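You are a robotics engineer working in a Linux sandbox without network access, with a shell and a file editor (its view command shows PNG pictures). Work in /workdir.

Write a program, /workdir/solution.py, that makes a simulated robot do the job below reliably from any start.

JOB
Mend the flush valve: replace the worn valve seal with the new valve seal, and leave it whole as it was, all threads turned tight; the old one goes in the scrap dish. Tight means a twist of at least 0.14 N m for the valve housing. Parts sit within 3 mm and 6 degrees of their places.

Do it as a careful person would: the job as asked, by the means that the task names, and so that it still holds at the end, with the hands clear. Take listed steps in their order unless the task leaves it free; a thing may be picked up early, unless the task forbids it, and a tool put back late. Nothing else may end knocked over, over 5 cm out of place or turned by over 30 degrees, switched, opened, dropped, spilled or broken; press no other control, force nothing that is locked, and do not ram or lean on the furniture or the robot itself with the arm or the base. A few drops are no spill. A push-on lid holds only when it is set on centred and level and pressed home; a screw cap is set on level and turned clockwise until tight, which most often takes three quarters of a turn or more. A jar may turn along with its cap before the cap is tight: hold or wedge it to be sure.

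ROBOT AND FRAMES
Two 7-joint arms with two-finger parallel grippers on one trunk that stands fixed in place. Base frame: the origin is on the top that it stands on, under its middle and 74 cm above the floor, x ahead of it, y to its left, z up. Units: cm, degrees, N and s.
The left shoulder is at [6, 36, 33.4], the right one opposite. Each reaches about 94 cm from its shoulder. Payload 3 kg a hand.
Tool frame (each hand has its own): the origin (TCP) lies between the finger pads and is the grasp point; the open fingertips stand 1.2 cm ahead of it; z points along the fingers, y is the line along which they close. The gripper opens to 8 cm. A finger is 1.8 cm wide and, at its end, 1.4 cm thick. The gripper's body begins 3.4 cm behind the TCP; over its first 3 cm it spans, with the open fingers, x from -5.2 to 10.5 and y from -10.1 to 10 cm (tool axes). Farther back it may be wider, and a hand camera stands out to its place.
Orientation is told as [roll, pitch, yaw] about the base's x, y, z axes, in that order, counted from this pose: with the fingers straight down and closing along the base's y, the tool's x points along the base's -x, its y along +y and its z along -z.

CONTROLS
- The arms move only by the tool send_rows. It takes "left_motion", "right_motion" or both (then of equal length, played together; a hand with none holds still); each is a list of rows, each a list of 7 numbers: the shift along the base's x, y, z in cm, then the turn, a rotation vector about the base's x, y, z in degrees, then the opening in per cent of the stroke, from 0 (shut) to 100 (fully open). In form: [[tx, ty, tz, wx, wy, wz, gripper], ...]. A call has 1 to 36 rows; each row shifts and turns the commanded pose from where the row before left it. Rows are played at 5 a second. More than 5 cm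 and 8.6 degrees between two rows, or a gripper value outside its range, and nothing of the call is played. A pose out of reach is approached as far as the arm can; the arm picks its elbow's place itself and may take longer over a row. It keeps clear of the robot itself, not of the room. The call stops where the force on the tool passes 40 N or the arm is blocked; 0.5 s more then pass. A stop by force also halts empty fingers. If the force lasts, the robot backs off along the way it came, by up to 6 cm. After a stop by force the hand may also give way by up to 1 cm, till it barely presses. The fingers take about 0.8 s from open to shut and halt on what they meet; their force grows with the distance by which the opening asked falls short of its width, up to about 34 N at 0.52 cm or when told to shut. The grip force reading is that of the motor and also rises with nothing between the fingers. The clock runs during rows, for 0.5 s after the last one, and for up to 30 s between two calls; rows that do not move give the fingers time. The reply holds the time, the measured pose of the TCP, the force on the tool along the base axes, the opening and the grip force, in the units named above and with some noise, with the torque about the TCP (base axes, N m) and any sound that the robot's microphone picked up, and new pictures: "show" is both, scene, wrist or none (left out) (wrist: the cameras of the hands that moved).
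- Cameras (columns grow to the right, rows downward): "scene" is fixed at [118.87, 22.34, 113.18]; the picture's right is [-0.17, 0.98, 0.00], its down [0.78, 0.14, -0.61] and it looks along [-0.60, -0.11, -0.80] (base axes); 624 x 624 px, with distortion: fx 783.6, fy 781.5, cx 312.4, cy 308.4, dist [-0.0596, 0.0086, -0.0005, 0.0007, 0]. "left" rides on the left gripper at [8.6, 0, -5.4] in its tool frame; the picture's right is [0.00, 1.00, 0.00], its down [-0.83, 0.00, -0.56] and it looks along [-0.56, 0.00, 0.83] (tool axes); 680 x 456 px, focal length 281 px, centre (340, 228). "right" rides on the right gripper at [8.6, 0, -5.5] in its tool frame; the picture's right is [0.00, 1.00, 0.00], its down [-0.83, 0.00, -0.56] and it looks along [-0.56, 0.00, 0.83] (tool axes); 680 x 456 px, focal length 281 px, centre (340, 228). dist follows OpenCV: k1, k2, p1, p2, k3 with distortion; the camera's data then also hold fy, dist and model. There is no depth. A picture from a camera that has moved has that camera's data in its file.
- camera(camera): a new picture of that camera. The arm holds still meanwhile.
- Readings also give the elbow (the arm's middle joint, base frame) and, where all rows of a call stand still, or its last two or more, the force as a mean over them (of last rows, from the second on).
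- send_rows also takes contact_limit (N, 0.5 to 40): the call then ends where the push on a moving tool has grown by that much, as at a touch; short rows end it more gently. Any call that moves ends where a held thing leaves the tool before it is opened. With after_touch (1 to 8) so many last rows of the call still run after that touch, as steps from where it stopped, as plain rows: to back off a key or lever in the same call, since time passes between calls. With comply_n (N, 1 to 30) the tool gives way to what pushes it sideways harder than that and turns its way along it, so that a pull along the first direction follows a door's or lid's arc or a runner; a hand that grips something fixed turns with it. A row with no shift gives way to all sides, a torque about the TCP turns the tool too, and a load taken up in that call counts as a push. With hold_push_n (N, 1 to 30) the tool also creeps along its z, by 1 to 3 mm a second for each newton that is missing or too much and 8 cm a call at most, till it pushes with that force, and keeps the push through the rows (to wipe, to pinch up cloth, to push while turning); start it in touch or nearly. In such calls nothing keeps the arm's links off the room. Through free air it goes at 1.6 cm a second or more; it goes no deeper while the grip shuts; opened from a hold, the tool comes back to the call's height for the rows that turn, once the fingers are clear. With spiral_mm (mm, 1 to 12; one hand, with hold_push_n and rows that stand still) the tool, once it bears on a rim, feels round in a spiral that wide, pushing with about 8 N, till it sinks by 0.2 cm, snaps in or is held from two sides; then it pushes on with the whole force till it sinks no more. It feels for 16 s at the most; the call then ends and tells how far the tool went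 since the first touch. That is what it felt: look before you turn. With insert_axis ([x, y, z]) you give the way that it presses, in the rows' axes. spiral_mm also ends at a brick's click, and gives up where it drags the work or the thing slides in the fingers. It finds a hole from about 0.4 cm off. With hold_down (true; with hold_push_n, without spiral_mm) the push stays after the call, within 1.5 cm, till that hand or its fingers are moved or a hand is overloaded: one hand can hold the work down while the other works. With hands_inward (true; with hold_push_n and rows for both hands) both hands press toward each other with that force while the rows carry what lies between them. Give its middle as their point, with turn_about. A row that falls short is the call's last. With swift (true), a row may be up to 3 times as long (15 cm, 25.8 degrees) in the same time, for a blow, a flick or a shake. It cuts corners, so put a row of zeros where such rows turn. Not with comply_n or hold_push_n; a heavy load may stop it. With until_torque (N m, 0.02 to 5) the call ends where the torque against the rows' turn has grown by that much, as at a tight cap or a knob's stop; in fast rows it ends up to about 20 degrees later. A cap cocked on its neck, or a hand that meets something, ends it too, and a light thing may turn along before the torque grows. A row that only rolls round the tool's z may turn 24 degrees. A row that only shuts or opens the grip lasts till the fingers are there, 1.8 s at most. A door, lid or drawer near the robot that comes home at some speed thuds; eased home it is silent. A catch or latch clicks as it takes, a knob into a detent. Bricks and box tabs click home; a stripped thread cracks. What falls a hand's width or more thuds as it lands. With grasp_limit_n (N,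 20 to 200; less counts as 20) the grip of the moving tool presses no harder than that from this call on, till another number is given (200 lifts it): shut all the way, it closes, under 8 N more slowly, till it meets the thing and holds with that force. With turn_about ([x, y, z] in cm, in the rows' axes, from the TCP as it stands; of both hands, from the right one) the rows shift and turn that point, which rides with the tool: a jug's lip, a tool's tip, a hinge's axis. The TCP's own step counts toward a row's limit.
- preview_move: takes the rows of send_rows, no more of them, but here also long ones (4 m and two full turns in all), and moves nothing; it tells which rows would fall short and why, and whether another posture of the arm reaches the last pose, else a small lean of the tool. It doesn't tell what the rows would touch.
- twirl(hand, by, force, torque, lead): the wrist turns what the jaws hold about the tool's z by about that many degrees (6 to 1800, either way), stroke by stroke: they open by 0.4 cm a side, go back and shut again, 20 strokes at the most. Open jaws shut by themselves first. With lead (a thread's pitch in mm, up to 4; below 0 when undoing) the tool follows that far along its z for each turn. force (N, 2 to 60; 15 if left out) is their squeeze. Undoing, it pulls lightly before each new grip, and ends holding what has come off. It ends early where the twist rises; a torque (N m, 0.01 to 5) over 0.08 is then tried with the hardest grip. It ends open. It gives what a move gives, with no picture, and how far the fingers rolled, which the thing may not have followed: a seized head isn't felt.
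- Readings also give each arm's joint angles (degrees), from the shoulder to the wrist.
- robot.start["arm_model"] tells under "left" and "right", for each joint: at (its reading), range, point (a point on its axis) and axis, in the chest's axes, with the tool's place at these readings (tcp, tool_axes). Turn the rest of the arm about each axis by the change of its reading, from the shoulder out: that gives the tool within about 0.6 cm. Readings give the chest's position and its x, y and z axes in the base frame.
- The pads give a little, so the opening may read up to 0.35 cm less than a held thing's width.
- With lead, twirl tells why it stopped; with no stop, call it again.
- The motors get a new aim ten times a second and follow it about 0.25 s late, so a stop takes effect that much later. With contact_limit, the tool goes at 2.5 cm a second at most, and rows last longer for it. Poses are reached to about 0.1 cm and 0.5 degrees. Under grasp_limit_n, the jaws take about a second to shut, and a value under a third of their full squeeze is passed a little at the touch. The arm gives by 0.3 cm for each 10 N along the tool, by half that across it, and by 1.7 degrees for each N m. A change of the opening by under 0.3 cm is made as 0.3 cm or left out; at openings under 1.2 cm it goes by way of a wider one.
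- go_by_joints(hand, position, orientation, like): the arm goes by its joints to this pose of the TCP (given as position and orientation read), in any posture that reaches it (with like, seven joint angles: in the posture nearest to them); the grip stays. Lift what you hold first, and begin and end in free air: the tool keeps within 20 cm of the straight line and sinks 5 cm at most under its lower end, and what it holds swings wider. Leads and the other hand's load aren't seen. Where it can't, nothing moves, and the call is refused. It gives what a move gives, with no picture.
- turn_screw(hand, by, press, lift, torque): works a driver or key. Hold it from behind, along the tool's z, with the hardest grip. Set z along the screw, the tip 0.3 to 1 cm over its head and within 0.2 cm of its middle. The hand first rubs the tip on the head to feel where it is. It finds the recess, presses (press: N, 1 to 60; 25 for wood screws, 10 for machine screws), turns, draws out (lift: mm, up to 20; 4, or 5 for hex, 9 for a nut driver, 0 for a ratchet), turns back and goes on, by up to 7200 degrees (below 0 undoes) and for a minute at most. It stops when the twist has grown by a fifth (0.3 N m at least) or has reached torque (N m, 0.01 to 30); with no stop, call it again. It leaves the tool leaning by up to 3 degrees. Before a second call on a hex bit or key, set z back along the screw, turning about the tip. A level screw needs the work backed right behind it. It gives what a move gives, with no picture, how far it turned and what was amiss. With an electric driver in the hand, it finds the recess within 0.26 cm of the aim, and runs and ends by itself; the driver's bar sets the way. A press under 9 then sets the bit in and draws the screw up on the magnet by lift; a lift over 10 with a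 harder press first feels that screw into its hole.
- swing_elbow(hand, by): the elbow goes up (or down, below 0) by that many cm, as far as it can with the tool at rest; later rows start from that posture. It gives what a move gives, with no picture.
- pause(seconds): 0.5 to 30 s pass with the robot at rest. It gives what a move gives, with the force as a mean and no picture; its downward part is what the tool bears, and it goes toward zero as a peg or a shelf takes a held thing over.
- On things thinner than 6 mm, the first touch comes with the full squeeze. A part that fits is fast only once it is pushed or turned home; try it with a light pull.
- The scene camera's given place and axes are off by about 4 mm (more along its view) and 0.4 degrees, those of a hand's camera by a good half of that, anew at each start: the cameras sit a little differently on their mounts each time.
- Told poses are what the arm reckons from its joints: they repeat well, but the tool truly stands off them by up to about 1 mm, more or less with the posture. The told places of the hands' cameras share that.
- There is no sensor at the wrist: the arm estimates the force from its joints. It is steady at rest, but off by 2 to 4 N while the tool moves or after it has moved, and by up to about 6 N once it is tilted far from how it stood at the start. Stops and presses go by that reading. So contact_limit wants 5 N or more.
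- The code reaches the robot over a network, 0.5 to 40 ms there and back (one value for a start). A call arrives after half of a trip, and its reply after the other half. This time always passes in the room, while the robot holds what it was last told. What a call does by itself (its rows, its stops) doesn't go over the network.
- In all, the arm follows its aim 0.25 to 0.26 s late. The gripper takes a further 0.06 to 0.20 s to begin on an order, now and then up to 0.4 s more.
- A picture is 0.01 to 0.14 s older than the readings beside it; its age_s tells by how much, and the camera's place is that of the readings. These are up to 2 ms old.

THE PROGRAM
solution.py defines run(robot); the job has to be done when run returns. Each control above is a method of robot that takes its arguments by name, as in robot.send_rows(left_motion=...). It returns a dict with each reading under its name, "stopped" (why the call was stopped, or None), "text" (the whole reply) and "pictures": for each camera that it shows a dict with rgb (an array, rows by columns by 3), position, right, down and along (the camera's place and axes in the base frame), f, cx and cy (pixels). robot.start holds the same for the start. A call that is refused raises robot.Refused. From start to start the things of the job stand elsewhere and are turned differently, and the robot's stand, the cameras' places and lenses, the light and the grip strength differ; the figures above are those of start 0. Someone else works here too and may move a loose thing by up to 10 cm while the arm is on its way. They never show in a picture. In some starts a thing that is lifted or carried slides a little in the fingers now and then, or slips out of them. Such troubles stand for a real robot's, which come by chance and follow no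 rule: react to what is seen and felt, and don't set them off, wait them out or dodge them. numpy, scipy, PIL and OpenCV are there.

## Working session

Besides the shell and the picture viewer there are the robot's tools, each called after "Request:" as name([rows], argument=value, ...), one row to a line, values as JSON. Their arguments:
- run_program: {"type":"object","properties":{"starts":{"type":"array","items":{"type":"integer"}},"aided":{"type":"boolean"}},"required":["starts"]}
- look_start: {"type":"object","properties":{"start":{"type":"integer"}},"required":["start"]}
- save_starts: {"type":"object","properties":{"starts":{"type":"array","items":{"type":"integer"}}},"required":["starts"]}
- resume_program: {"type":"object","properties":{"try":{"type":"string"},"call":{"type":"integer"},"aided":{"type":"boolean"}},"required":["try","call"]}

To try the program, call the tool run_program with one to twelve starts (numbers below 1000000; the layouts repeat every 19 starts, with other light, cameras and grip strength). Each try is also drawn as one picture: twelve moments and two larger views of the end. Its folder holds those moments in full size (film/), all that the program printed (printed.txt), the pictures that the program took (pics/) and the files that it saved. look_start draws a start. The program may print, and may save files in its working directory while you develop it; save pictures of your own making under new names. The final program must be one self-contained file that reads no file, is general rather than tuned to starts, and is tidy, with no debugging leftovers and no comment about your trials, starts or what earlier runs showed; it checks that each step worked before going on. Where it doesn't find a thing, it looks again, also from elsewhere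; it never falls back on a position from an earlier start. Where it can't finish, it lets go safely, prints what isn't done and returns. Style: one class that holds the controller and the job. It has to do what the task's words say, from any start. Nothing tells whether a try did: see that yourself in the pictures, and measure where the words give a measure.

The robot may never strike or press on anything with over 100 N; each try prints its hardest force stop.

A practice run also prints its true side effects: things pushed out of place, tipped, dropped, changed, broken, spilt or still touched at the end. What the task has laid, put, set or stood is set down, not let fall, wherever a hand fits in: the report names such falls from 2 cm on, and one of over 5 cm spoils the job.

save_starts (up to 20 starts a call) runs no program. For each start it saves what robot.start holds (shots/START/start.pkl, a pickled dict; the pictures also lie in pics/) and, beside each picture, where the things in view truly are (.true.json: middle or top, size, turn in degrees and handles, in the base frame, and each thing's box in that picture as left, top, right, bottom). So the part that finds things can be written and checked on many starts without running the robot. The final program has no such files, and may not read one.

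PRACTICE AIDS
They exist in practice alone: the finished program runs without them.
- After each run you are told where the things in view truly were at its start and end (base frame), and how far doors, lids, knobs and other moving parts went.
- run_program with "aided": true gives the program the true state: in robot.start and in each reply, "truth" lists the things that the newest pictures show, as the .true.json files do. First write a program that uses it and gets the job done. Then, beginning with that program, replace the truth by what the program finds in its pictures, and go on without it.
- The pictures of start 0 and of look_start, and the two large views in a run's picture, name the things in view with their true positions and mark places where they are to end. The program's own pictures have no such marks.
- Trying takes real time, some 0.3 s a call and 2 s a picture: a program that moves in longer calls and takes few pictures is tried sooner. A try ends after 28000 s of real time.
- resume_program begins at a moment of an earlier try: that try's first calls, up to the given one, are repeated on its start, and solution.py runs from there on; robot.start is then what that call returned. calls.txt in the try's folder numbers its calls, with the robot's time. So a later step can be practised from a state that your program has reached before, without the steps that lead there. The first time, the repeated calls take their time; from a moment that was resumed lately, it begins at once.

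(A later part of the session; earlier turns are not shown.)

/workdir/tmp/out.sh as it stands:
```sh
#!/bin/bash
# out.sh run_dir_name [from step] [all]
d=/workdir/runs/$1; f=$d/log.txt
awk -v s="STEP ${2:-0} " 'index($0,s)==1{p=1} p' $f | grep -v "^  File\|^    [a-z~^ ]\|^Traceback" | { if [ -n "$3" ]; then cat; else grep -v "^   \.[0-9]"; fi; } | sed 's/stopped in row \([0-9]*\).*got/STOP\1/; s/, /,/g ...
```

Request:
run_program(starts=[21,24,22,27,28,30,31,37], aided=true)

```text
start 21: the program ran to its end; ended at 892 s after 494 calls; force stops 0; side effects: none; picture: runs/033_start21/film.png
truly, at the start (base frame, cm): valve base middle [9.1, 18.9, 6.9], turned -55.0 degrees; new valve seal middle [22.7, 36.3, 1.1], turned -78.0 degrees; valve housing middle [9.1, 18.9, 7.3], turned -55.0 degrees; flush button middle [9.1, 18.9, 13.4], turned -55.0 degrees; yellow t-shirt middle [40.9, 65.0, 4.2], its own corners (two of the hem, then the upper outer ends) [[40.8, 72.3, 0.5], [42.3, 65.0, 0.5], [31.5, 59.6, 0.5], [49.4, 69.9, 0.5]], the middle of its top edge [40.0, 57.0, 1.1], 19% lying open; small washing basket middle [41.0, 65.0, 4.3], turned -180.0 degrees; valve leaflet middle [45.5, -0.9, 13.3], turned -76.0 degrees; spares tray middle [22.7, 36.3, 0.6], turned -78.0 degrees
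truly, at the end (base frame, cm): valve base middle [9.0, 19.2, 6.9], turned -55.0 degrees; valve housing middle [9.0, 19.2, 7.3], turned -49.0 degrees; flush button middle [9.0, 19.2, 13.4], turned -55.0 degrees; worn valve seal middle [20.9, -16.3, 1.1], turned -160.0 degrees; scrap dish top [19.9, -15.9, 0.4], turned 70.0 degrees; yellow t-shirt middle [40.9, 65.0, 4.2], its own corners (two of the hem, then the upper outer ends) [[40.8, 72.3, 0.5], [42.3, 65.0, 0.5], [31.5, 59.6, 0.5], [49.4, 69.9, 0.5]], the middle of its top edge [40.0, 57.0, 1.1], 19% lying open
truly, parts that move: teal gift box right lid wing turns from 90 (shut) to 0 (open) degrees: 0 at the start, 0 to 0 on the way, 0 at the end; teal gift box lid flap turns from 90 (shut) to 0 (open) degrees: 0 at the start, 0 to 0 on the way, 0 at the end; teal gift box lid turns from 90 (shut) to 0 (open) degrees: 0 at the start, 0 to 0 on the way, 0 at the end; teal gift box right back ear turns from 90 (shut) to 0 (open) degrees: 0 at the start, 0 to 0 on the way, 0 at the end; teal gift box back wall turns from 90 (shut) to 0 (open) degrees: -0 at the start, -0 to -0 on the way, -0 at the end; teal gift box left lid wing turns from 90 (shut) to 0 (open) degrees: 0 at the start, 0 to 0 on the way, 0 at the end; teal gift box right side turns from 90 (shut) to 0 (open) degrees: 0 at the start, 0 to 0 on the way, 0 at the end; teal gift box left back ear turns from 90 (shut) to 0 (open) degrees: 0 at the start, 0 to 0 on the way, 0 at the end

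start 24: the program ran to its end; ended at 922 s after 464 calls; force stops 0; side effects: none; picture: runs/033_start24/film.png
truly, at the start (base frame, cm): valve base middle [6.8, 16.5, 6.9], turned -104.0 degrees; new valve seal middle [19.9, 40.4, 1.1], turned -77.0 degrees; valve housing middle [6.8, 16.5, 7.3], turned -104.0 degrees; flush button middle [6.8, 16.5, 13.4], turned -104.0 degrees; scrap dish top [17.9, -19.9, 0.4], turned 127.0 degrees; valve leaflet middle [45.5, 12.2, 13.3], turned -110.0 degrees; yellow t-shirt middle [40.9, 64.9, 4.2], its own corners (two of the hem, then the upper outer ends) [[40.9, 72.3, 0.5], [42.3, 65.0, 0.5], [31.6, 59.6, 0.5], [49.4, 69.9, 0.5]], the middle of its top edge [40.0, 57.0, 1.1], 19% lying open; small washing basket middle [41.0, 65.0, 4.3], turned 180.0 degrees; spares tray middle [19.9, 40.4, 0.6], turned -77.0 degrees
truly, at the end (base frame, cm): valve base middle [64.7, -7.6, 6.9], turned -166.0 degrees; new valve seal middle [19.9, 40.4, 1.1], turned -77.0 degrees; valve float middle [19.6, 9.0, 1.8], turned -121.0 degrees; valve housing middle [64.5, -45.0, 5.1], turned -99.0 degrees; flush button middle [44.2, -28.6, 1.0], turned 179.0 degrees; worn valve seal middle [64.6, -7.6, 8.8], turned -159.0 degrees; scrap dish top [17.9, -19.9, 0.4], turned 127.0 degrees; valve leaflet middle [45.5, 12.2, 13.3], turned -110.0 degrees
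FAILED pull the worn seal off

start 22: the program ran to its end; ended at 755 s after 443 calls; force stops 1, the hardest at 40 N; side effects: none; picture: runs/033_start22/film.png
truly, at the start (base frame, cm): valve base middle [43.0, 8.7, 6.9], turned 98.0 degrees; new valve seal middle [17.7, -12.9, 1.1], turned 45.0 degrees; valve housing middle [43.0, 8.7, 7.3], turned 98.0 degrees; flush button middle [43.0, 8.7, 13.4], turned 98.0 degrees; scrap dish top [58.3, 24.4, 0.4], turned -110.0 degrees; scrap dish middle [58.3, 24.4, 1.1], turned 70.0 degrees; valve leaflet middle [24.6, 24.5, 13.3], turned 31.0 degrees
truly, at the end (base frame, cm): valve base middle [42.6, 7.7, 6.9], turned 95.0 degrees; valve housing middle [42.6, 7.7, 7.3], turned 131.0 degrees; flush button middle [42.6, 7.7, 13.4], turned 95.0 degrees; worn valve seal middle [58.6, 24.0, 1.1], turned 3.0 degrees; scrap dish top [58.2, 24.8, 0.4], turned -111.0 degrees
truly, parts that move: teal gift box lid flap turns from 90 (shut) to 0 (open) degrees: 0 at the start, 0 to 0 on the way, 0 at the end; teal gift box right lid wing turns from 90 (shut) to 0 (open) degrees: 0 at the start, 0 to 0 on the way, 0 at the end; teal gift box lid turns from 90 (shut) to 0 (open) degrees: 0 at the start, 0 to 0 on the way, 0 at the end; teal gift box right back ear turns from 90 (shut) to 0 (open) degrees: 0 at the start, 0 to 0 on the way, 0 at the end; teal gift box back wall turns from 90 (shut) to 0 (open) degrees: -0 at the start, -0 to -0 on the way, -0 at the end; teal gift box right side turns from 90 (shut) to 0 (open) degrees: 0 at the start, 0 to 0 on the way, 0 at the end; teal gift box front wall turns from 90 (shut) to 0 (open) degrees: -0 at the start, -0 to -0 on the way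, -0 at the end

start 27: the program ran to its end; ended at 1011 s after 570 calls; force stops 1, the hardest at 40 N; side effects: none; picture: runs/033_start27/film.png
truly, at the start (base frame, cm): valve base middle [53.0, 8.9, 6.9], turned 95.0 degrees; new valve seal middle [23.6, -14.9, 1.1], turned 40.0 degrees; valve housing middle [53.0, 8.9, 7.3], turned 95.0 degrees; flush button middle [53.0, 8.9, 13.4], turned 95.0 degrees; scrap dish top [62.5, 26.8, 0.4], turned -123.0 degrees; scrap dish middle [62.5, 26.8, 1.1], turned 57.0 degrees; valve leaflet middle [25.0, 19.5, 13.3], turned 32.0 degrees; spares tray middle [23.6, -14.9, 0.6], turned 40.0 degrees
truly, at the end (base frame, cm): valve base middle [52.5, 9.0, 6.9], turned 92.0 degrees; valve housing middle [52.5, 9.0, 7.3], turned 172.0 degrees; flush button middle [52.5, 9.0, 13.4], turned 92.0 degrees; worn valve seal middle [62.8, 27.7, 1.1], turned 136.0 degrees; scrap dish top [62.5, 26.9, 0.4], turned -122.0 degrees

start 28: the program ran to its end; ended at 949 s after 550 calls; force stops 0; side effects: none; picture: runs/033_start28/film.png
truly, at the start (base frame, cm): valve base middle [35.6, 3.6, 6.9], turned 17.0 degrees; new valve seal middle [11.2, -18.6, 1.1], turned 8.0 degrees; valve housing middle [35.6, 3.6, 7.3], turned 17.0 degrees; flush button middle [35.6, 3.6, 13.4], turned 17.0 degrees; scrap dish top [51.7, 19.3, 0.4], turned -142.0 degrees; scrap dish middle [51.7, 19.3, 1.1], turned 38.0 degrees; valve leaflet middle [23.7, 24.0, 13.3], turned 59.0 degrees
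truly, at the end (base frame, cm): valve base middle [35.5, 3.6, 6.9], turned 16.0 degrees; valve housing middle [35.5, 3.6, 7.3], turned 79.0 degrees; flush button middle [35.5, 3.6, 13.4], turned 17.0 degrees; worn valve seal middle [51.6, 20.2, 1.1], turned -37.0 degrees; scrap dish top [51.3, 19.5, 0.4], turned -141.0 degrees

start 30: the program ran to its end; ended at 455 s after 249 calls; force stops 3, the hardest at 62 N; side effects: fv seal is still touched; picture: runs/033_start30/film.png
truly, at the start (base frame, cm): valve base middle [52.6, -14.5, 6.9], turned 105.0 degrees; new valve seal middle [45.1, -35.7, 1.1], turned 99.0 degrees; valve housing middle [52.6, -14.5, 7.3], turned 105.0 degrees; flush button middle [52.6, -14.5, 13.4], turned 105.0 degrees; scrap dish top [43.6, 16.0, 0.4], turned -109.0 degrees; spares tray middle [45.1, -35.7, 0.6], turned 99.0 degrees; scrap dish middle [43.6, 16.0, 1.1], turned 71.0 degrees; valve leaflet middle [21.8, -3.8, 13.3], turned 93.0 degrees
truly, at the end (base frame, cm): valve base middle [61.3, 2.6, 6.9], turned 128.0 degrees; new valve seal middle [61.4, 2.7, 13.7], turned 152.0 degrees; valve plunger middle [61.5, -61.6, 3.2], turned 60.0 degrees; valve float middle [61.4, -61.6, 1.8], turned 60.0 degrees; valve housing middle [62.9, -45.1, 5.1], turned 142.0 degrees; flush button middle [62.9, -29.9, 1.0], turned 90.0 degrees; worn valve seal middle [44.2, 15.3, 1.1], turned 149.0 degrees; scrap dish top [43.6, 16.2, 0.4], turned -109.0 degrees; scrap dish middle [43.6, 16.2, 1.1], turned 71.0 degrees; valve leaflet middle [21.8, -3.8, 13.3], turned 93.0 degrees; spares tray middle [45.1, -35.7, 0.6], turned 99.0 degrees
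FAILED put the new seal on

start 31: the program ran to its end; ended at 796 s after 488 calls; force stops 0; side effects: none; picture: runs/033_start31/film.png
truly, at the start (base frame, cm): valve base middle [38.9, 10.3, 6.9], turned 6.0 degrees; new valve seal middle [18.7, -14.7, 1.1], turned 71.0 degrees; valve housing middle [38.9, 10.3, 7.3], turned 6.0 degrees; flush button middle [38.9, 10.3, 13.4], turned 6.0 degrees; scrap dish top [60.2, 26.5, 0.4], turned -113.0 degrees; scrap dish middle [60.2, 26.5, 1.1], turned 67.0 degrees; valve leaflet middle [23.2, 24.0, 13.3], turned 43.0 degrees
truly, at the end (base frame, cm): worn valve seal middle [60.2, 27.4, 1.1], turned 24.0 degrees; scrap dish top [60.2, 26.5, 0.4], turned -113.0 degrees

start 37: the program ran to its end; ended at 556 s after 296 calls; force stops 1, the hardest at 40 N; side effects: none; picture: runs/033_start37/film.png
truly, at the start (base frame, cm): valve base middle [27.8, 3.9, 6.9], turned 78.0 degrees; new valve seal middle [14.5, -10.7, 1.1], turned 52.0 degrees; valve housing middle [27.8, 3.9, 7.3], turned 78.0 degrees; flush button middle [27.8, 3.9, 13.4], turned 78.0 degrees; scrap dish top [54.7, 27.0, 0.4], turned -121.0 degrees; scrap dish middle [54.7, 27.0, 1.1], turned 59.0 degrees; valve leaflet middle [22.9, 25.2, 13.3], turned 47.0 degrees
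truly, at the end (base frame, cm): valve base middle [42.1, -0.1, 6.9], turned 91.0 degrees; new valve seal middle [14.5, -10.7, 1.1], turned 52.0 degrees; valve plunger middle [54.0, 10.6, 3.2], turned 120.0 degrees; valve float middle [54.0, 10.5, 1.8], turned 120.0 degrees; valve housing middle [31.6, -15.0, 5.1], turned 145.0 degrees; flush button middle [64.6, 8.9, 1.0], turned 90.0 degrees; worn valve seal middle [42.1, -0.1, 8.4], turned 99.0 degrees; scrap dish top [54.7, 27.0, 0.4], turned -121.0 degrees; valve leaflet middle [22.9, 25.2, 13.3], turned 47.0 degrees; spares tray middle [14.5, -10.7, 0.6], turned 52.0 degrees; scrap dish middle [54.7, 27.0, 1.1], turned 59.0 degrees
FAILED pull the worn seal off
```

```bash
cd /workdir; for s in 21 22 24 27 28 30 31 37; do echo "== $s"; grep -n "Setback\|FAILED\|REFUSED\|NOT FOUND\|passed its limit at\|left the tool\|thud" runs/033_start$s/log.txt | cut -c1-170; done
```

```text
== 21
== 22
298:   .266 484s l 3 {'hold_push_n': 22, 'spiral_mm': 5} p[42.89, 8.32, 10.37] o[0.0, -0.3, -48.2] f[-1.2, 0.0, 1.9] tz-0.09 w4.26 the left tool went since the first touc
== 24
249:Setback: the left hand has missed the worn seal
287:Setback: the left hand has missed the worn seal
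322:Setback: the left hand has missed the worn seal
358:Setback: the left hand has missed the worn seal
402:Setback: the right hand was stopped on its way: stopped in row 10 (right hand): the force on the tool changed by as much as was asked (hand on the other arm); the com
438:Setback: the left hand has missed the worn seal
481:Setback: the right hand was stopped on its way: stopped in row 9 (right hand): the force on the tool changed by as much as was asked (hand on the other arm); the comm
487:FAILED pull the worn seal off
== 27
214:Setback: the right hand was stopped on its way: stopped in row 8 (right hand): the force on the tool changed by as much as was asked; the commanded pose now lies on t
258:Setback: the right hand was stopped on its way: stopped in row 9 (right hand): the force on the tool changed by as much as was asked (hand on the other arm); the comm
274:   .260 486s l 10  p[53.72, 9.53, 6.26] o[0.3, 45.4, 40.3] f[-3.7, -0.5, 1.7] tz0.25 w1.46 stopped in row 6 (left hand): the force on the tool passed its limit at 40 
275:Setback: the left hand was stopped at its work: stopped in row 6 (left hand): the force on the tool passed its limit at 40 N (the readings are from after the stop); t
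357:Setback: the seal has slid in the fingers
== 28
222:Setback: the right hand was stopped on its way: stopped in row 9 (right hand): the force on the tool changed by as much as was asked (hand on the other arm); the comm
327:  spot#310 valve 2 NOT FOUND (array([47.9,  4.1,  0. ]), -29.0, 0)
341:Setback: the seal does not go on the rod
== 30
249:Setback: the seal does not go on the rod
253:   .238 441s r 6  p[57.37, 3.29, 14.25] o[-0.5, -1.1, 75.2] f[1.1, -0.6, -0.7] tz0.22 w4.29 stopped in row 2 (right hand): the force on the tool passed its limit at 4
254:Setback: the right hand was stopped on its way: stopped in row 2 (right hand): the force on the tool passed its limit at 48 N (the readings are from after the stop); 
258:   .242 448s r 6  p[61.52, 2.69, 14.16] o[0.0, -1.2, 45.2] f[-0.6, -0.6, 0.6] tz0.05 w4.29 stopped in row 3 (right hand): the force on the tool passed its limit at 62
259:Setback: the right hand was stopped on its way: stopped in row 3 (right hand): the force on the tool passed its limit at 62 N (the readings are from after the stop); 
263:   .246 455s r 6  p[61.36, 2.69, 14.14] o[-0.2, -1.4, 45.1] f[0.8, -0.1, -0.8] tz0.04 w4.29 stopped in row 3 (right hand): the force on the tool passed its limit at 4
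264:Setback: the right hand was stopped on its way: stopped in row 3 (right hand): the force on the tool passed its limit at 45 N (the readings are from after the stop); 
265:FAILED put the new seal on
== 31
279:Setback: the seal has slid in the fingers
== 37
225:Setback: the right hand was stopped on its way: stopped in row 10 (right hand): the force on the tool changed by as much as was asked (hand on the other arm); the com
247:Setback: the left hand has missed the worn seal
261:Setback: the left hand was stopped on its way: stopped in row 24 (left hand): the force on the tool changed by as much as was asked; the commanded pose now lies on th
273:Setback: the left hand was stopped on its way: stopped in row 24 (left hand): the force on the tool changed by as much as was asked; the commanded pose now lies on th
284:   .270 502s l 24 {'contact_limit': 8} p[41.99, 0.05, 5.89] o[-0.4, 45.0, 99.6] f[0.2, -0.2, 0.0] tz-0.03 w6.19 stopped in row 24 (left hand): the force on the tool p
285:Setback: the left hand was stopped on its way: stopped in row 24 (left hand): the force on the tool passed its limit at 40 N (the readings are from after the stop); t
297:Setback: the left hand was stopped on its way: stopped in row 24 (left hand): the force on the tool changed by as much as was asked; the commanded pose now lies on th
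309:Setback: the left hand was stopped on its way: stopped in row 24 (left hand): the force on the tool changed by as much as was asked; the commanded pose now lies on th
311:FAILED pull the worn seal off
```

```bash
cd /workdir && W=200 tmp/out.sh 033_start37 4 all | head -90; W=200 tmp/out.sh 033_start24 4 all | head -75
```

```text
STEP 4 pull the worn seal off call 183 t 310.5
 .184 317s r 27 p[48.09,-10.2,21.97] o[55.1,89.8,-4.8] f[-1.7,1.0,2.5] tz-0.44 w3.38 
 spot#185 valve 2 [41.9 0.5 0. ] 92.2 err [-0.2 0.2 0. ] yaw 93.0 tilt 0
 .186 323s l 27 p[41.88,0.66,22.36] o[0.7,44.9,100.6] f[-0.2,1.1,-0.2] tz-0.14 w7.13 
 spot#187 valve 2 [41.97 0.06 0. ] 92.8 err [-0.13 -0.24 0. ] yaw 93.0 tilt 0
 .188 324s l 2 p[41.89,0.67,22.36] o[0.6,44.9,100.6] f[-0.4,1.1,-0.2] tz-0.12 w6.23 
 .189 326s l 4 p[41.91,0.27,16.8] o[-0.1,44.8,100.0] f[0.4,0.0,-0.2] tz0.11 w6.23 
 spot#190 valve 2 [41.97 0.1 0. ] 92.7 err [-0.13 -0.2 0. ] yaw 93.0 tilt 0
 .191 327s l 3 p[41.99,0.32,15.8] o[-0.2,45.3,99.9] f[-0.9,1.0,0.1] tz0.46 w6.23 
 .192 332s l 24 {'contact_limit': 8} p[41.97,0.3,5.51] o[-0.1,44.8,99.9] f[0.2,0.2,0.1] tz0.08 w6.23 
 .193 334s l 4 {'contact_limit': 7} p[41.93,0.31,4.85] o[-0.2,45.3,99.8] f[0.8,0.6,0.2] tz-0.05 w6.23 
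 .194 335s l 2 p[41.92,0.32,4.87] o[0.0,45.2,99.9] f[0.1,0.3,0.0] tz-0.02 w4.25 
 .195 337s r 2 p[48.09,-10.2,21.95] o[51.2,89.8,-8.6] f[-0.9,1.1,2.6] tz-0.35 w2.77 
 .196 338s r 6 p[47.93,-10.26,12.85] o[-179.7,89.7,120.2] f[-0.3,1.9,3.0] tz0.1 w2.77 
 .197 340s r 5 p[44.42,-4.12,12.91] o[-31.3,90.0,-90.9] f[-0.2,1.0,3.9] tz-0.17 w2.77 
 .198 343s r 11 {'contact_limit': 8} p[42.14,-0.25,12.9] o[-43.4,90.0,-103.5] f[-0.6,0.1,1.5] tz-0.25 w2.77 
 .199 344s r 2 p[42.16,-0.25,12.9] o[-33.7,90.0,-93.9] f[0.0,1.0,1.5] tz-0.17 w0.72 
 .200 347s l 12 p[41.87,0.33,6.71] o[0.0,45.2,100.0] f[0.4,-0.3,-13.7] tz0.02 w4.25 
 .201 348s l 5 p[41.87,0.32,6.37] o[0.0,45.3,99.9] f[-1.1,-2.1,3.4] tz0.25 w4.25 
 .202 350s l 3 p[41.83,0.36,6.37] o[-0.1,45.3,99.9] f[0.3,-2.0,-2.8] tz0.13 w4.25 
 .203 351s l 3 p[41.84,0.36,6.36] o[0.0,45.3,99.9] f[-0.1,-2.8,0.1] tz0.17 w4.25 
 .204 353s l 2 p[41.85,0.43,6.48] o[0.1,45.2,100.0] f[-0.8,-0.3,0.0] tz0.04 w5.04 
 .205 354s l 5 p[41.92,0.31,5.45] o[0.1,45.2,100.0] f[0.1,0.7,0.7] tz0.15 w5.04 
 .206 356s l 2 p[41.89,0.29,5.44] o[0.1,45.2,100.0] f[0.1,0.9,-0.1] tz0.11 w4.32 
 .207 362s l 25 p[41.92,0.23,9.53] o[0.1,45.1,100.0] f[-0.3,0.9,-15.1] tz0.03 w4.32 
 .208 363s l 5 p[41.9,0.24,9.2] o[0.0,45.2,99.9] f[-0.8,-0.3,2.1] tz0.07 w4.32 
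 .209 364s r 2 p[42.17,-0.26,12.97] o[-34.4,89.7,-94.5] f[0.3,2.1,2.5] tz0.07 w1.62 
 .210 366s r 9 p[47.92,-10.29,12.88] o[-39.1,89.7,-99.2] f[-0.9,2.2,1.9] tz-0.26 w1.62 
 .211 368s r 2 p[47.95,-10.39,12.89] o[-39.2,89.7,-99.3] f[0.0,2.6,2.5] tz-0.05 w2.74 
 .212 369s r 4 p[48.03,-10.32,7.05] o[176.1,89.8,116.0] f[-1.2,1.8,1.4] tz-0.21 w2.74 
 .213 370s r 5 p[44.48,-4.15,7.0] o[171.9,89.9,111.9] f[-2.0,1.1,2.7] tz-0.21 w2.74 
 .214 373s r 12 {'contact_limit': 8} p[42.98,-1.72,6.93] o[-145.0,90.0,154.7] f[1.9,0.8,-0.6] tz-0.17 w2.74 STOP10
Setback: the right hand was stopped on its way: STOP10
 .215 375s r 8 p[47.8,-10.29,6.96] o[-176.8,89.9,123.2] f[-0.6,2.6,2.3] tz-0.13 w2.74 
 .216 378s r 10 p[47.84,-10.28,19.07] o[177.9,90.0,117.8] f[-0.5,1.3,1.5] tz-0.22 w2.74 
 .217 379s l 2 p[41.79,0.57,9.14] o[0.1,45.0,100.4] f[-0.8,0.5,-1.0] tz-0.06 w7.99 
 .218 381s l 8 p[41.83,0.54,19.01] o[0.1,44.9,100.4] f[0.2,0.8,-1.0] tz-0.05 w7.99 
 .219 388s l 27 p[24.94,66.0,45.86] o[-0.1,0.1,15.0] f[-0.3,0.9,-0.7] tz-0.19 w7.99 
 .220 389s r 4 p[47.97,-10.37,21.98] o[118.1,90.0,58.5] f[-0.7,2.0,2.2] tz-0.17 w2.74 
 spot#221 valve 2 [41.73 0.57 0. ] 90.8 err [-0.17 0.27 0. ] yaw 91.0 tilt 0
 .222 395s l 27 p[41.72,0.77,22.59] o[0.3,45.0,100.0] f[0.3,0.7,-0.5] tz0.07 w7.99 
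 spot#223 valve 2 [41.81 0.17 0. ] 91.5 err [-0.09 -0.13 0. ] yaw 91.0 tilt 0
 .224 397s l 2 p[41.71,0.77,22.57] o[0.3,45.0,100.0] f[0.4,0.6,-0.5] tz0.07 w1.48 
 .225 398s l 4 p[41.81,0.43,18.35] o[-0.3,44.9,99.6] f[0.1,1.1,-0.2] tz0.1 w1.48 
 .226 399s l 2 p[41.77,0.31,17.16] o[0.1,45.0,100.2] f[-1.1,0.4,-1.2] tz0.06 w1.48 
 .227 407s l 36 {'contact_limit': 22} p[41.87,0.26,10.65] o[-0.4,45.4,99.8] f[0.7,0.2,-0.3] tz-0.11 w1.48 STOP36
 .228 409s l 7 p[41.71,0.33,19.04] o[-0.1,45.1,100.1] f[-1.6,1.0,-1.1] tz0.04 w1.48 
 .229 410s l 2 p[41.72,0.33,19.04] o[-0.1,45.1,100.1] f[-1.5,0.9,-1.1] tz0.04 w6.16 
 .230 412s l 3 p[41.77,0.36,16.78] o[-0.1,45.1,100.0] f[-0.6,-0.2,0.0] tz0.07 w6.16 
 spot#231 valve 2 [41.83 0.15 0. ] 91.4 err [-0.07 -0.15 0. ] yaw 91.0 tilt 0
 .232 413s l 2 p[41.77,0.37,15.8] o[-0.1,45.1,100.0] f[0.1,-0.6,0.8] tz0.2 w6.16 
 .233 418s l 24 {'contact_limit': 8} p[41.9,0.45,5.63] o[-0.3,45.0,100.0] f[-1.1,1.4,6.3] tz0.07 w6.16 
 .234 419s l 4 {'contact_limit': 7} p[41.89,0.39,5.61] o[0.4,45.1,100.0] f[1.0,-0.1,-0.8] tz-0.05 w6.16 STOP3
 .235 421s l 2 p[41.87,0.41,5.61] o[0.4,45.0,100.0] f[0.3,0.2,-0.3] tz-0.08 w0.94 
Setback: the left hand has missed the worn seal
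 .236 422s l 4 p[41.88,0.41,5.6] o[0.3,45.0,99.9] f[-0.8,0.3,8.3] tz-0.07 w0.94 
 .237 424s l 2 p[41.88,0.42,5.6] o[0.4,45.0,100.0] f[0.4,-0.6,-0.4] tz-0.05 w7.99 
 .238 427s l 11 p[41.83,0.37,18.98] o[0.4,44.9,99.9] f[0.4,0.0,-1.2] tz-0.27 w7.99 
 .239 433s l 27 p[24.99,66.05,46.1] o[-0.3,-0.2,15.0] f[1.8,0.3,-0.3] tz-0.21 w7.99 
 .240 435s r 4 p[47.81,-10.2,21.96] o[123.2,90.0,63.1] f[-0.6,0.4,2.4] tz-0.23 w2.74 
 spot#241 valve 2 [41.8 0.33 0. ] 91.2 err [-0.2 0.23 0. ] yaw 91.0 tilt 0
 .242 441s l 27 p[41.8,0.51,22.55] o[0.4,45.0,100.2] f[-0.3,1.5,-0.2] tz0.02 w7.99 
 spot#243 valve 2 [41.9 -0.11 0. ] 91.5 err [-0.1 -0.21 0. ] yaw 91.0 tilt 0
 .244 442s l 2 p[41.82,0.52,22.55] o[0.4,45.1,100.2] f[-0.4,1.6,-0.1] tz0.02 w6.19 
 .245 444s l 4 p[41.85,0.11,16.82] o[-0.3,45.0,99.7] f[0.0,-1.3,0.2] tz0.02 w6.19 
 spot#246 valve 2 [41.92 -0.09 0. ] 91.4 err [-0.08 -0.19 0. ] yaw 91.0 tilt 0
 .247 445s l 3 p[41.87,0.07,15.81] o[-0.3,45.0,99.7] f[-0.1,-0.2,0.3] tz-0.01 w6.19 
 .248 450s l 24 {'contact_limit': 8} p[42.01,0.04,5.92] o[0.4,45.0,100.2] f[-0.3,1.0,0.7] tz0.15 w6.19 STOP24
Setback: the left hand was stopped on its way: STOP24
 .249 453s l 10 p[42.02,0.06,18.95] o[0.4,45.0,100.2] f[-0.5,0.2,-1.6] tz0.19 w6.19 
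 .250 460s l 28 p[24.94,66.01,45.94] o[0.3,0.1,14.8] f[0.1,-0.3,-0.3] tz-0.1 w6.19 
 .251 461s r 4 p[47.9,-10.49,21.95] o[124.4,90.0,64.3] f[-1.1,1.7,2.3] tz-0.15 w2.74 
 spot#252 valve 2 [41.85 0.32 0. ] 91.1 err [-0.15 0.32 0. ] yaw 91.0 tilt 0
 .253 467s l 27 p[41.83,0.55,22.43] o[0.0,45.0,100.2] f[-0.2,0.3,-0.3] tz-0.01 w6.19 
 spot#254 valve 2 [41.93 -0.16 0. ] 91.4 err [-0.07 -0.16 0. ] yaw 91.0 tilt 0
 .255 468s l 2 p[41.84,0.56,22.45] o[0.0,45.1,100.1] f[0.0,0.3,-0.5] tz-0.02 w6.19 
 .256 469s l 4 p[41.91,0.0,16.83] o[-0.1,45.1,100.1] f[-0.5,0.5,-0.7] tz0.03 w6.19 
 spot#257 valve 2 [41.93 -0.1 0. ] 91.4 err [-0.07 -0.1 0. ] yaw 91.0 tilt 0
 .258 471s l 3 p[41.89,0.06,15.78] o[0.0,45.1,99.6] f[0.3,0.4,0.5] tz0.07 w6.19 
 .259 476s l 24 {'contact_limit': 8} p[41.94,0.05,5.88] o[-0.1,45.0,100.1] f[-0.8,-0.7,0.1] tz0.07 w6.19 STOP24
Setback: the left hand was stopped on its way: STOP24
 .260 478s l 10 p[41.93,0.07,19.03] o[0.0,45.1,100.1] f[-0.4,0.3,-1.1] tz-0.02 w6.19 
 .261 485s l 28 p[25.0,66.0,46.02] o[-0.1,0.0,15.1] f[1.5,-0.1,-0.1] tz-0.22 w6.19 
 .262 486s r 4 p[47.9,-10.5,21.95] o[123.5,90.0,63.3] f[-0.4,2.6,1.7] tz-0.07 w2.74 
 spot#263 valve 2 [41.87 0.29 0. ] 91.1 err [-0.23 0.29 0. ] yaw 91.0 tilt 0
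 .264 493s l 27 p[41.76,0.52,22.45] o[0.2,44.8,100.0] f[0.5,1.1,0.1] tz-0.06 w6.19 
 spot#265 valve 2 [41.94 -0.17 0. ] 91.5 err [-0.16 -0.17 0. ] yaw 91.0 tilt 0
 .266 494s l 2 p[41.77,0.52,22.46] o[0.2,44.9,99.9] f[0.5,1.3,0.2] tz-0.06 w6.19 
 .267 495s l 4 p[41.94,0.0,16.85] o[0.1,45.4,100.3] f[0.5,-0.5,0.1] tz-0.03 w6.19 
 spot#268 valve 2 [41.95 -0.14 0. ] 91.3 err [-0.15 -0.14 0. ] yaw 91.0 tilt 0
STEP 4 pull the worn seal off call 206 t 353.1
 .207 361s r 36 p[56.54,-11.35,33.94] o[-1.1,75.8,-63.4] f[0.0,4.0,2.6] tz-0.16 w3.36 
 .208 364s r 10 p[61.4,-18.9,21.98] o[-150.9,89.9,104.1] f[1.5,3.9,1.6] tz-0.19 w3.36 
 spot#209 valve 2 [64.48 -7.32 0. ] 7.1 err [-0.02 0.18 0. ] yaw -173.0 tilt 0
 .210 372s l 35 p[64.59,-7.15,22.62] o[0.0,45.0,54.9] f[1.8,-2.0,-1.5] tz0.03 w5.71 
 spot#211 valve 2 [64.51 -7.37 0. ] 6.9 err [0.01 0.13 0. ] yaw -173.0 tilt 0
 .212 373s l 2 p[64.58,-7.17,22.63] o[0.0,45.0,54.9] f[1.8,-2.2,-1.4] tz0.03 w6.22 
 .213 374s l 4 p[64.61,-7.16,16.83] o[0.0,45.1,54.9] f[1.5,-2.2,-0.7] tz0.23 w6.22 
 spot#214 valve 2 [64.54 -7.37 0. ] 6.8 err [0.04 0.13 0. ] yaw -173.0 tilt 0
 .215 375s l 3 p[64.71,-7.19,15.79] o[0.0,45.1,55.4] f[2.5,-3.0,-0.3] tz0.16 w6.22 
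 .216 381s l 24 {'contact_limit': 8} p[64.63,-7.22,5.41] o[0.0,45.1,54.9] f[1.7,-3.7,-0.1] tz0.15 w6.22 
 .217 382s l 3 {'contact_limit': 7} p[64.69,-7.18,4.89] o[0.0,45.1,54.9] f[1.7,-4.1,0.1] tz0.11 w6.22 
 .218 384s l 2 p[64.7,-7.18,4.91] o[0.0,45.1,54.9] f[1.9,-4.1,0.2] tz0.04 w4.26 
 .219 385s r 2 p[61.38,-18.93,22.01] o[-137.7,89.9,117.3] f[0.5,3.7,0.7] tz-0.31 w2.77 
 .220 386s r 6 p[61.45,-18.96,12.92] o[-145.4,89.9,109.6] f[0.8,3.4,1.3] tz-0.31 w2.77 
 .221 388s r 5 p[63.3,-12.11,12.84] o[-142.6,89.9,112.5] f[1.0,3.4,1.0] tz-0.27 w2.77 
 .222 391s r 12 {'contact_limit': 8} p[64.46,-7.79,13.0] o[37.6,89.7,-67.5] f[1.8,2.4,1.2] tz-0.18 w2.77 
 .223 392s r 2 p[64.36,-7.66,13.0] o[44.8,89.8,-60.1] f[0.5,4.0,2.2] tz-0.09 w0.73 
 .224 395s l 12 p[64.56,-7.1,5.82] o[0.6,44.8,55.3] f[6.6,-3.1,-19.3] tz-0.12 w4.26 
 .225 397s l 6 p[64.68,-7.25,5.54] o[0.1,44.8,54.9] f[2.5,-2.9,-10.2] tz-0.05 w4.26 
 .226 398s l 4 p[64.7,-7.22,5.28] o[0.0,44.8,54.8] f[1.2,-4.2,-4.1] tz0.08 w4.26 
 .227 399s l 3 p[64.73,-7.22,5.23] o[-0.1,44.8,54.8] f[2.5,-5.1,1.4] tz0.07 w4.26 
 .228 400s l 2 p[64.75,-7.23,5.09] o[-0.1,44.9,54.8] f[1.6,-3.2,-0.9] tz0.01 w5.06 
 .229 402s l 5 p[64.69,-7.22,4.53] o[-0.1,44.9,54.8] f[2.7,-2.9,0.5] tz0.09 w5.08 
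 .230 404s l 2 p[64.73,-7.2,4.54] o[-0.2,44.8,54.8] f[3.8,-4.3,0.0] tz0.07 w4.75 
Setback: the left hand has missed the worn seal
 .231 405s r 2 p[64.38,-7.76,13.0] o[9.5,90.0,-95.5] f[1.4,3.4,1.3] tz-0.31 w2.33 
 .232 407s r 9 p[61.3,-19.06,13.02] o[-0.9,89.9,-106.0] f[1.6,4.7,1.5] tz-0.18 w2.33 
 .233 409s r 5 p[61.34,-19.04,18.96] o[3.8,89.9,-101.4] f[1.5,2.7,1.1] tz-0.26 w2.33 
 .234 410s l 2 p[64.73,-7.2,4.51] o[0.1,44.6,55.0] f[1.6,-2.2,-0.4] tz0.14 w8.0 
 .235 413s l 11 p[64.67,-7.25,18.99] o[0.1,44.5,55.0] f[2.1,-2.4,-1.5] tz-0.14 w8.0 
 .236 421s l 36 p[24.97,66.02,46.11] o[0.0,0.4,45.1] f[1.1,-0.9,-0.1] tz0.22 w8.0 
 .237 422s r 4 p[61.49,-18.98,21.99] o[2.0,89.9,-103.1] f[2.1,3.3,1.4] tz-0.22 w2.33 
 spot#238 valve 2 [64.24 -7.69 0. ] 16.5 err [-0.06 0.11 0. ] yaw -163.0 tilt 0
 .239 430s l 35 p[64.42,-7.54,22.45] o[-0.4,45.0,54.8] f[0.8,-2.5,-1.1] tz0.04 w8.0 
 spot#240 valve 2 [64.31 -7.75 0. ] 16.7 err [0.01 0.05 0. ] yaw -163.0 tilt 0
 .241 432s l 2 p[64.41,-7.56,22.4] o[-0.4,45.0,54.8] f[0.9,-2.1,-0.9] tz0.04 w1.47 
 .242 433s l 4 p[64.38,-7.56,18.34] o[0.2,44.7,55.2] f[2.0,-3.3,-1.3] tz-0.19 w1.47 
 .243 434s l 2 p[64.43,-7.55,17.12] o[-0.1,45.4,54.5] f[1.6,-3.0,-0.7] tz-0.19 w1.47 
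 .244 442s l 36 {'contact_limit': 22} p[64.44,-7.63,9.94] o[0.5,45.2,55.4] f[1.6,-2.3,-0.4] tz0.22 w1.47 
 .245 447s l 24 {'contact_limit': 22} p[64.65,-7.65,6.28] o[0.0,45.0,55.4] f[-2.2,-0.6,19.8] tz0.06 w1.47 
 .246 449s l 6 p[64.56,-7.56,6.32] o[0.3,44.8,55.6] f[1.7,-1.1,3.1] tz-0.04 w1.47 
 .247 450s l 3 p[64.47,-7.58,6.31] o[0.6,44.8,55.8] f[1.7,-1.7,-0.8] tz0.03 w1.47 
 .248 452s l 10 p[64.47,-7.57,19.02] o[0.6,44.8,55.8] f[1.5,-2.7,-1.5] tz-0.07 w1.47 
 .249 454s l 2 p[64.48,-7.56,19.02] o[0.6,44.8,55.8] f[1.5,-2.7,-1.5] tz-0.08 w6.19 
 .250 455s l 3 p[64.42,-7.6,16.77] o[-0.1,45.0,54.8] f[2.4,-2.8,-0.4] tz0.1 w6.19 
 spot#251 valve 2 [64.3 -7.75 0. ] 16.8 err [0. 0.15 0. ] yaw -163.0 tilt 0
 .252 456s l 2 p[64.46,-7.58,15.85] o[-0.1,45.0,54.8] f[1.1,-3.6,-0.7] tz0.09 w6.19 
 .253 462s l 25 {'contact_limit': 8} p[64.47,-7.56,5.51] o[0.0,45.0,55.3] f[1.0,-3.4,-0.6] tz0.16 w6.19 
 .254 463s l 4 {'contact_limit': 7} p[64.41,-7.51,4.83] o[-0.1,45.0,55.3] f[1.4,-3.2,1.1] tz0.08 w6.19 
 .255 465s l 2 p[64.44,-7.55,4.95] o[-0.1,45.0,55.0] f[3.2,-2.9,2.6] tz0.0 w4.24 
 .256 466s r 2 p[61.46,-18.96,22.0] o[4.2,89.9,-100.9] f[3.4,4.0,1.7] tz-0.03 w2.73 
 .257 468s r 6 p[61.16,-19.36,12.91] o[3.0,89.9,-102.1] f[1.1,3.8,1.9] tz-0.13 w2.73 
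 .258 469s r 5 p[63.01,-12.39,12.94] o[13.1,90.0,-91.7] f[2.0,3.3,1.0] tz-0.08 w2.73 
 .259 472s r 11 {'contact_limit': 8} p[64.26,-8.08,12.94] o[37.1,90.0,-67.8] f[1.7,2.5,1.6] tz-0.21 w2.73 
 .260 473s r 2 p[64.16,-8.06,12.93] o[113.7,90.0,9.0] f[-0.9,4.6,1.4] tz-0.28 w0.73 
 .261 476s l 12 p[64.28,-7.35,5.73] o[0.6,44.8,55.6] f[7.0,-2.5,-19.4] tz0.02 w4.24 
 .262 478s l 6 p[64.34,-7.53,5.5] o[0.0,45.0,55.1] f[3.9,-2.9,-11.9] tz0.12 w4.24 
 .263 480s l 5 p[64.39,-7.6,5.18] o[-0.3,45.0,54.9] f[2.9,-3.8,-4.7] tz0.05 w4.24 
 .264 481s l 3 p[64.42,-7.61,5.15] o[-0.3,45.0,54.9] f[2.8,-3.8,0.4] tz0.09 w4.24 
 .265 482s l 2 p[64.34,-7.5,5.02] o[-0.3,45.0,54.9] f[2.3,-2.5,-0.4] tz0.07 w5.04 
 .266 483s l 5 p[64.39,-7.52,4.44] o[-0.3,45.0,54.8] f[3.0,-3.6,-1.2] tz0.15 w5.04 
 .267 485s l 2 p[64.44,-7.55,4.45] o[-0.2,44.7,54.9] f[2.4,-3.7,-0.4] tz0.12 w4.79 
Setback: the left hand has missed the worn seal
 .268 486s r 2 p[64.2,-8.11,12.94] o[-131.3,90.0,124.0] f[2.9,3.8,1.2] tz-0.06 w2.33 
 .269 488s r 9 p[61.27,-19.39,12.93] o[-120.8,90.0,134.4] f[2.3,5.1,1.2] tz-0.23 w2.33 
 .270 490s r 6 p[61.25,-19.39,18.97] o[-98.6,90.0,156.6] f[1.2,4.7,-0.1] tz-0.42 w2.33 
 .271 492s l 2 p[64.39,-7.55,4.43] o[0.1,45.1,55.2] f[1.3,-3.1,-0.3] tz0.07 w7.98 
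 .272 494s l 11 p[64.33,-7.55,19.09] o[0.1,45.1,55.2] f[1.6,-2.9,-1.1] tz-0.15 w7.98 
 .273 502s l 36 p[25.16,65.99,46.15] o[0.0,-0.1,44.9] f[0.4,-1.3,-0.7] tz0.29 w7.98 
 .274 504s r 4 p[61.23,-19.35,22.02] o[-126.2,90.0,128.9] f[1.8,3.9,-0.5] tz-0.33 w2.33 
 spot#275 valve 2 [64.19 -7.72 0. ] 16.6 err [-0.01 0.18 0. ] yaw -163.0 tilt 0
 .276 511s l 35 p[64.17,-7.58,22.43] o[0.0,45.1,55.2] f[1.6,-2.2,-0.8] tz-0.01 w7.98 
 spot#277 valve 2 [64.24 -7.77 0. ] 17.1 err [0.04 0.13 0. ] yaw -163.0 tilt 0
 .278 513s l 2 p[64.18,-7.56,22.43] o[-0.1,45.0,55.2] f[1.6,-2.2,-0.9] tz-0.01 w1.53 
```

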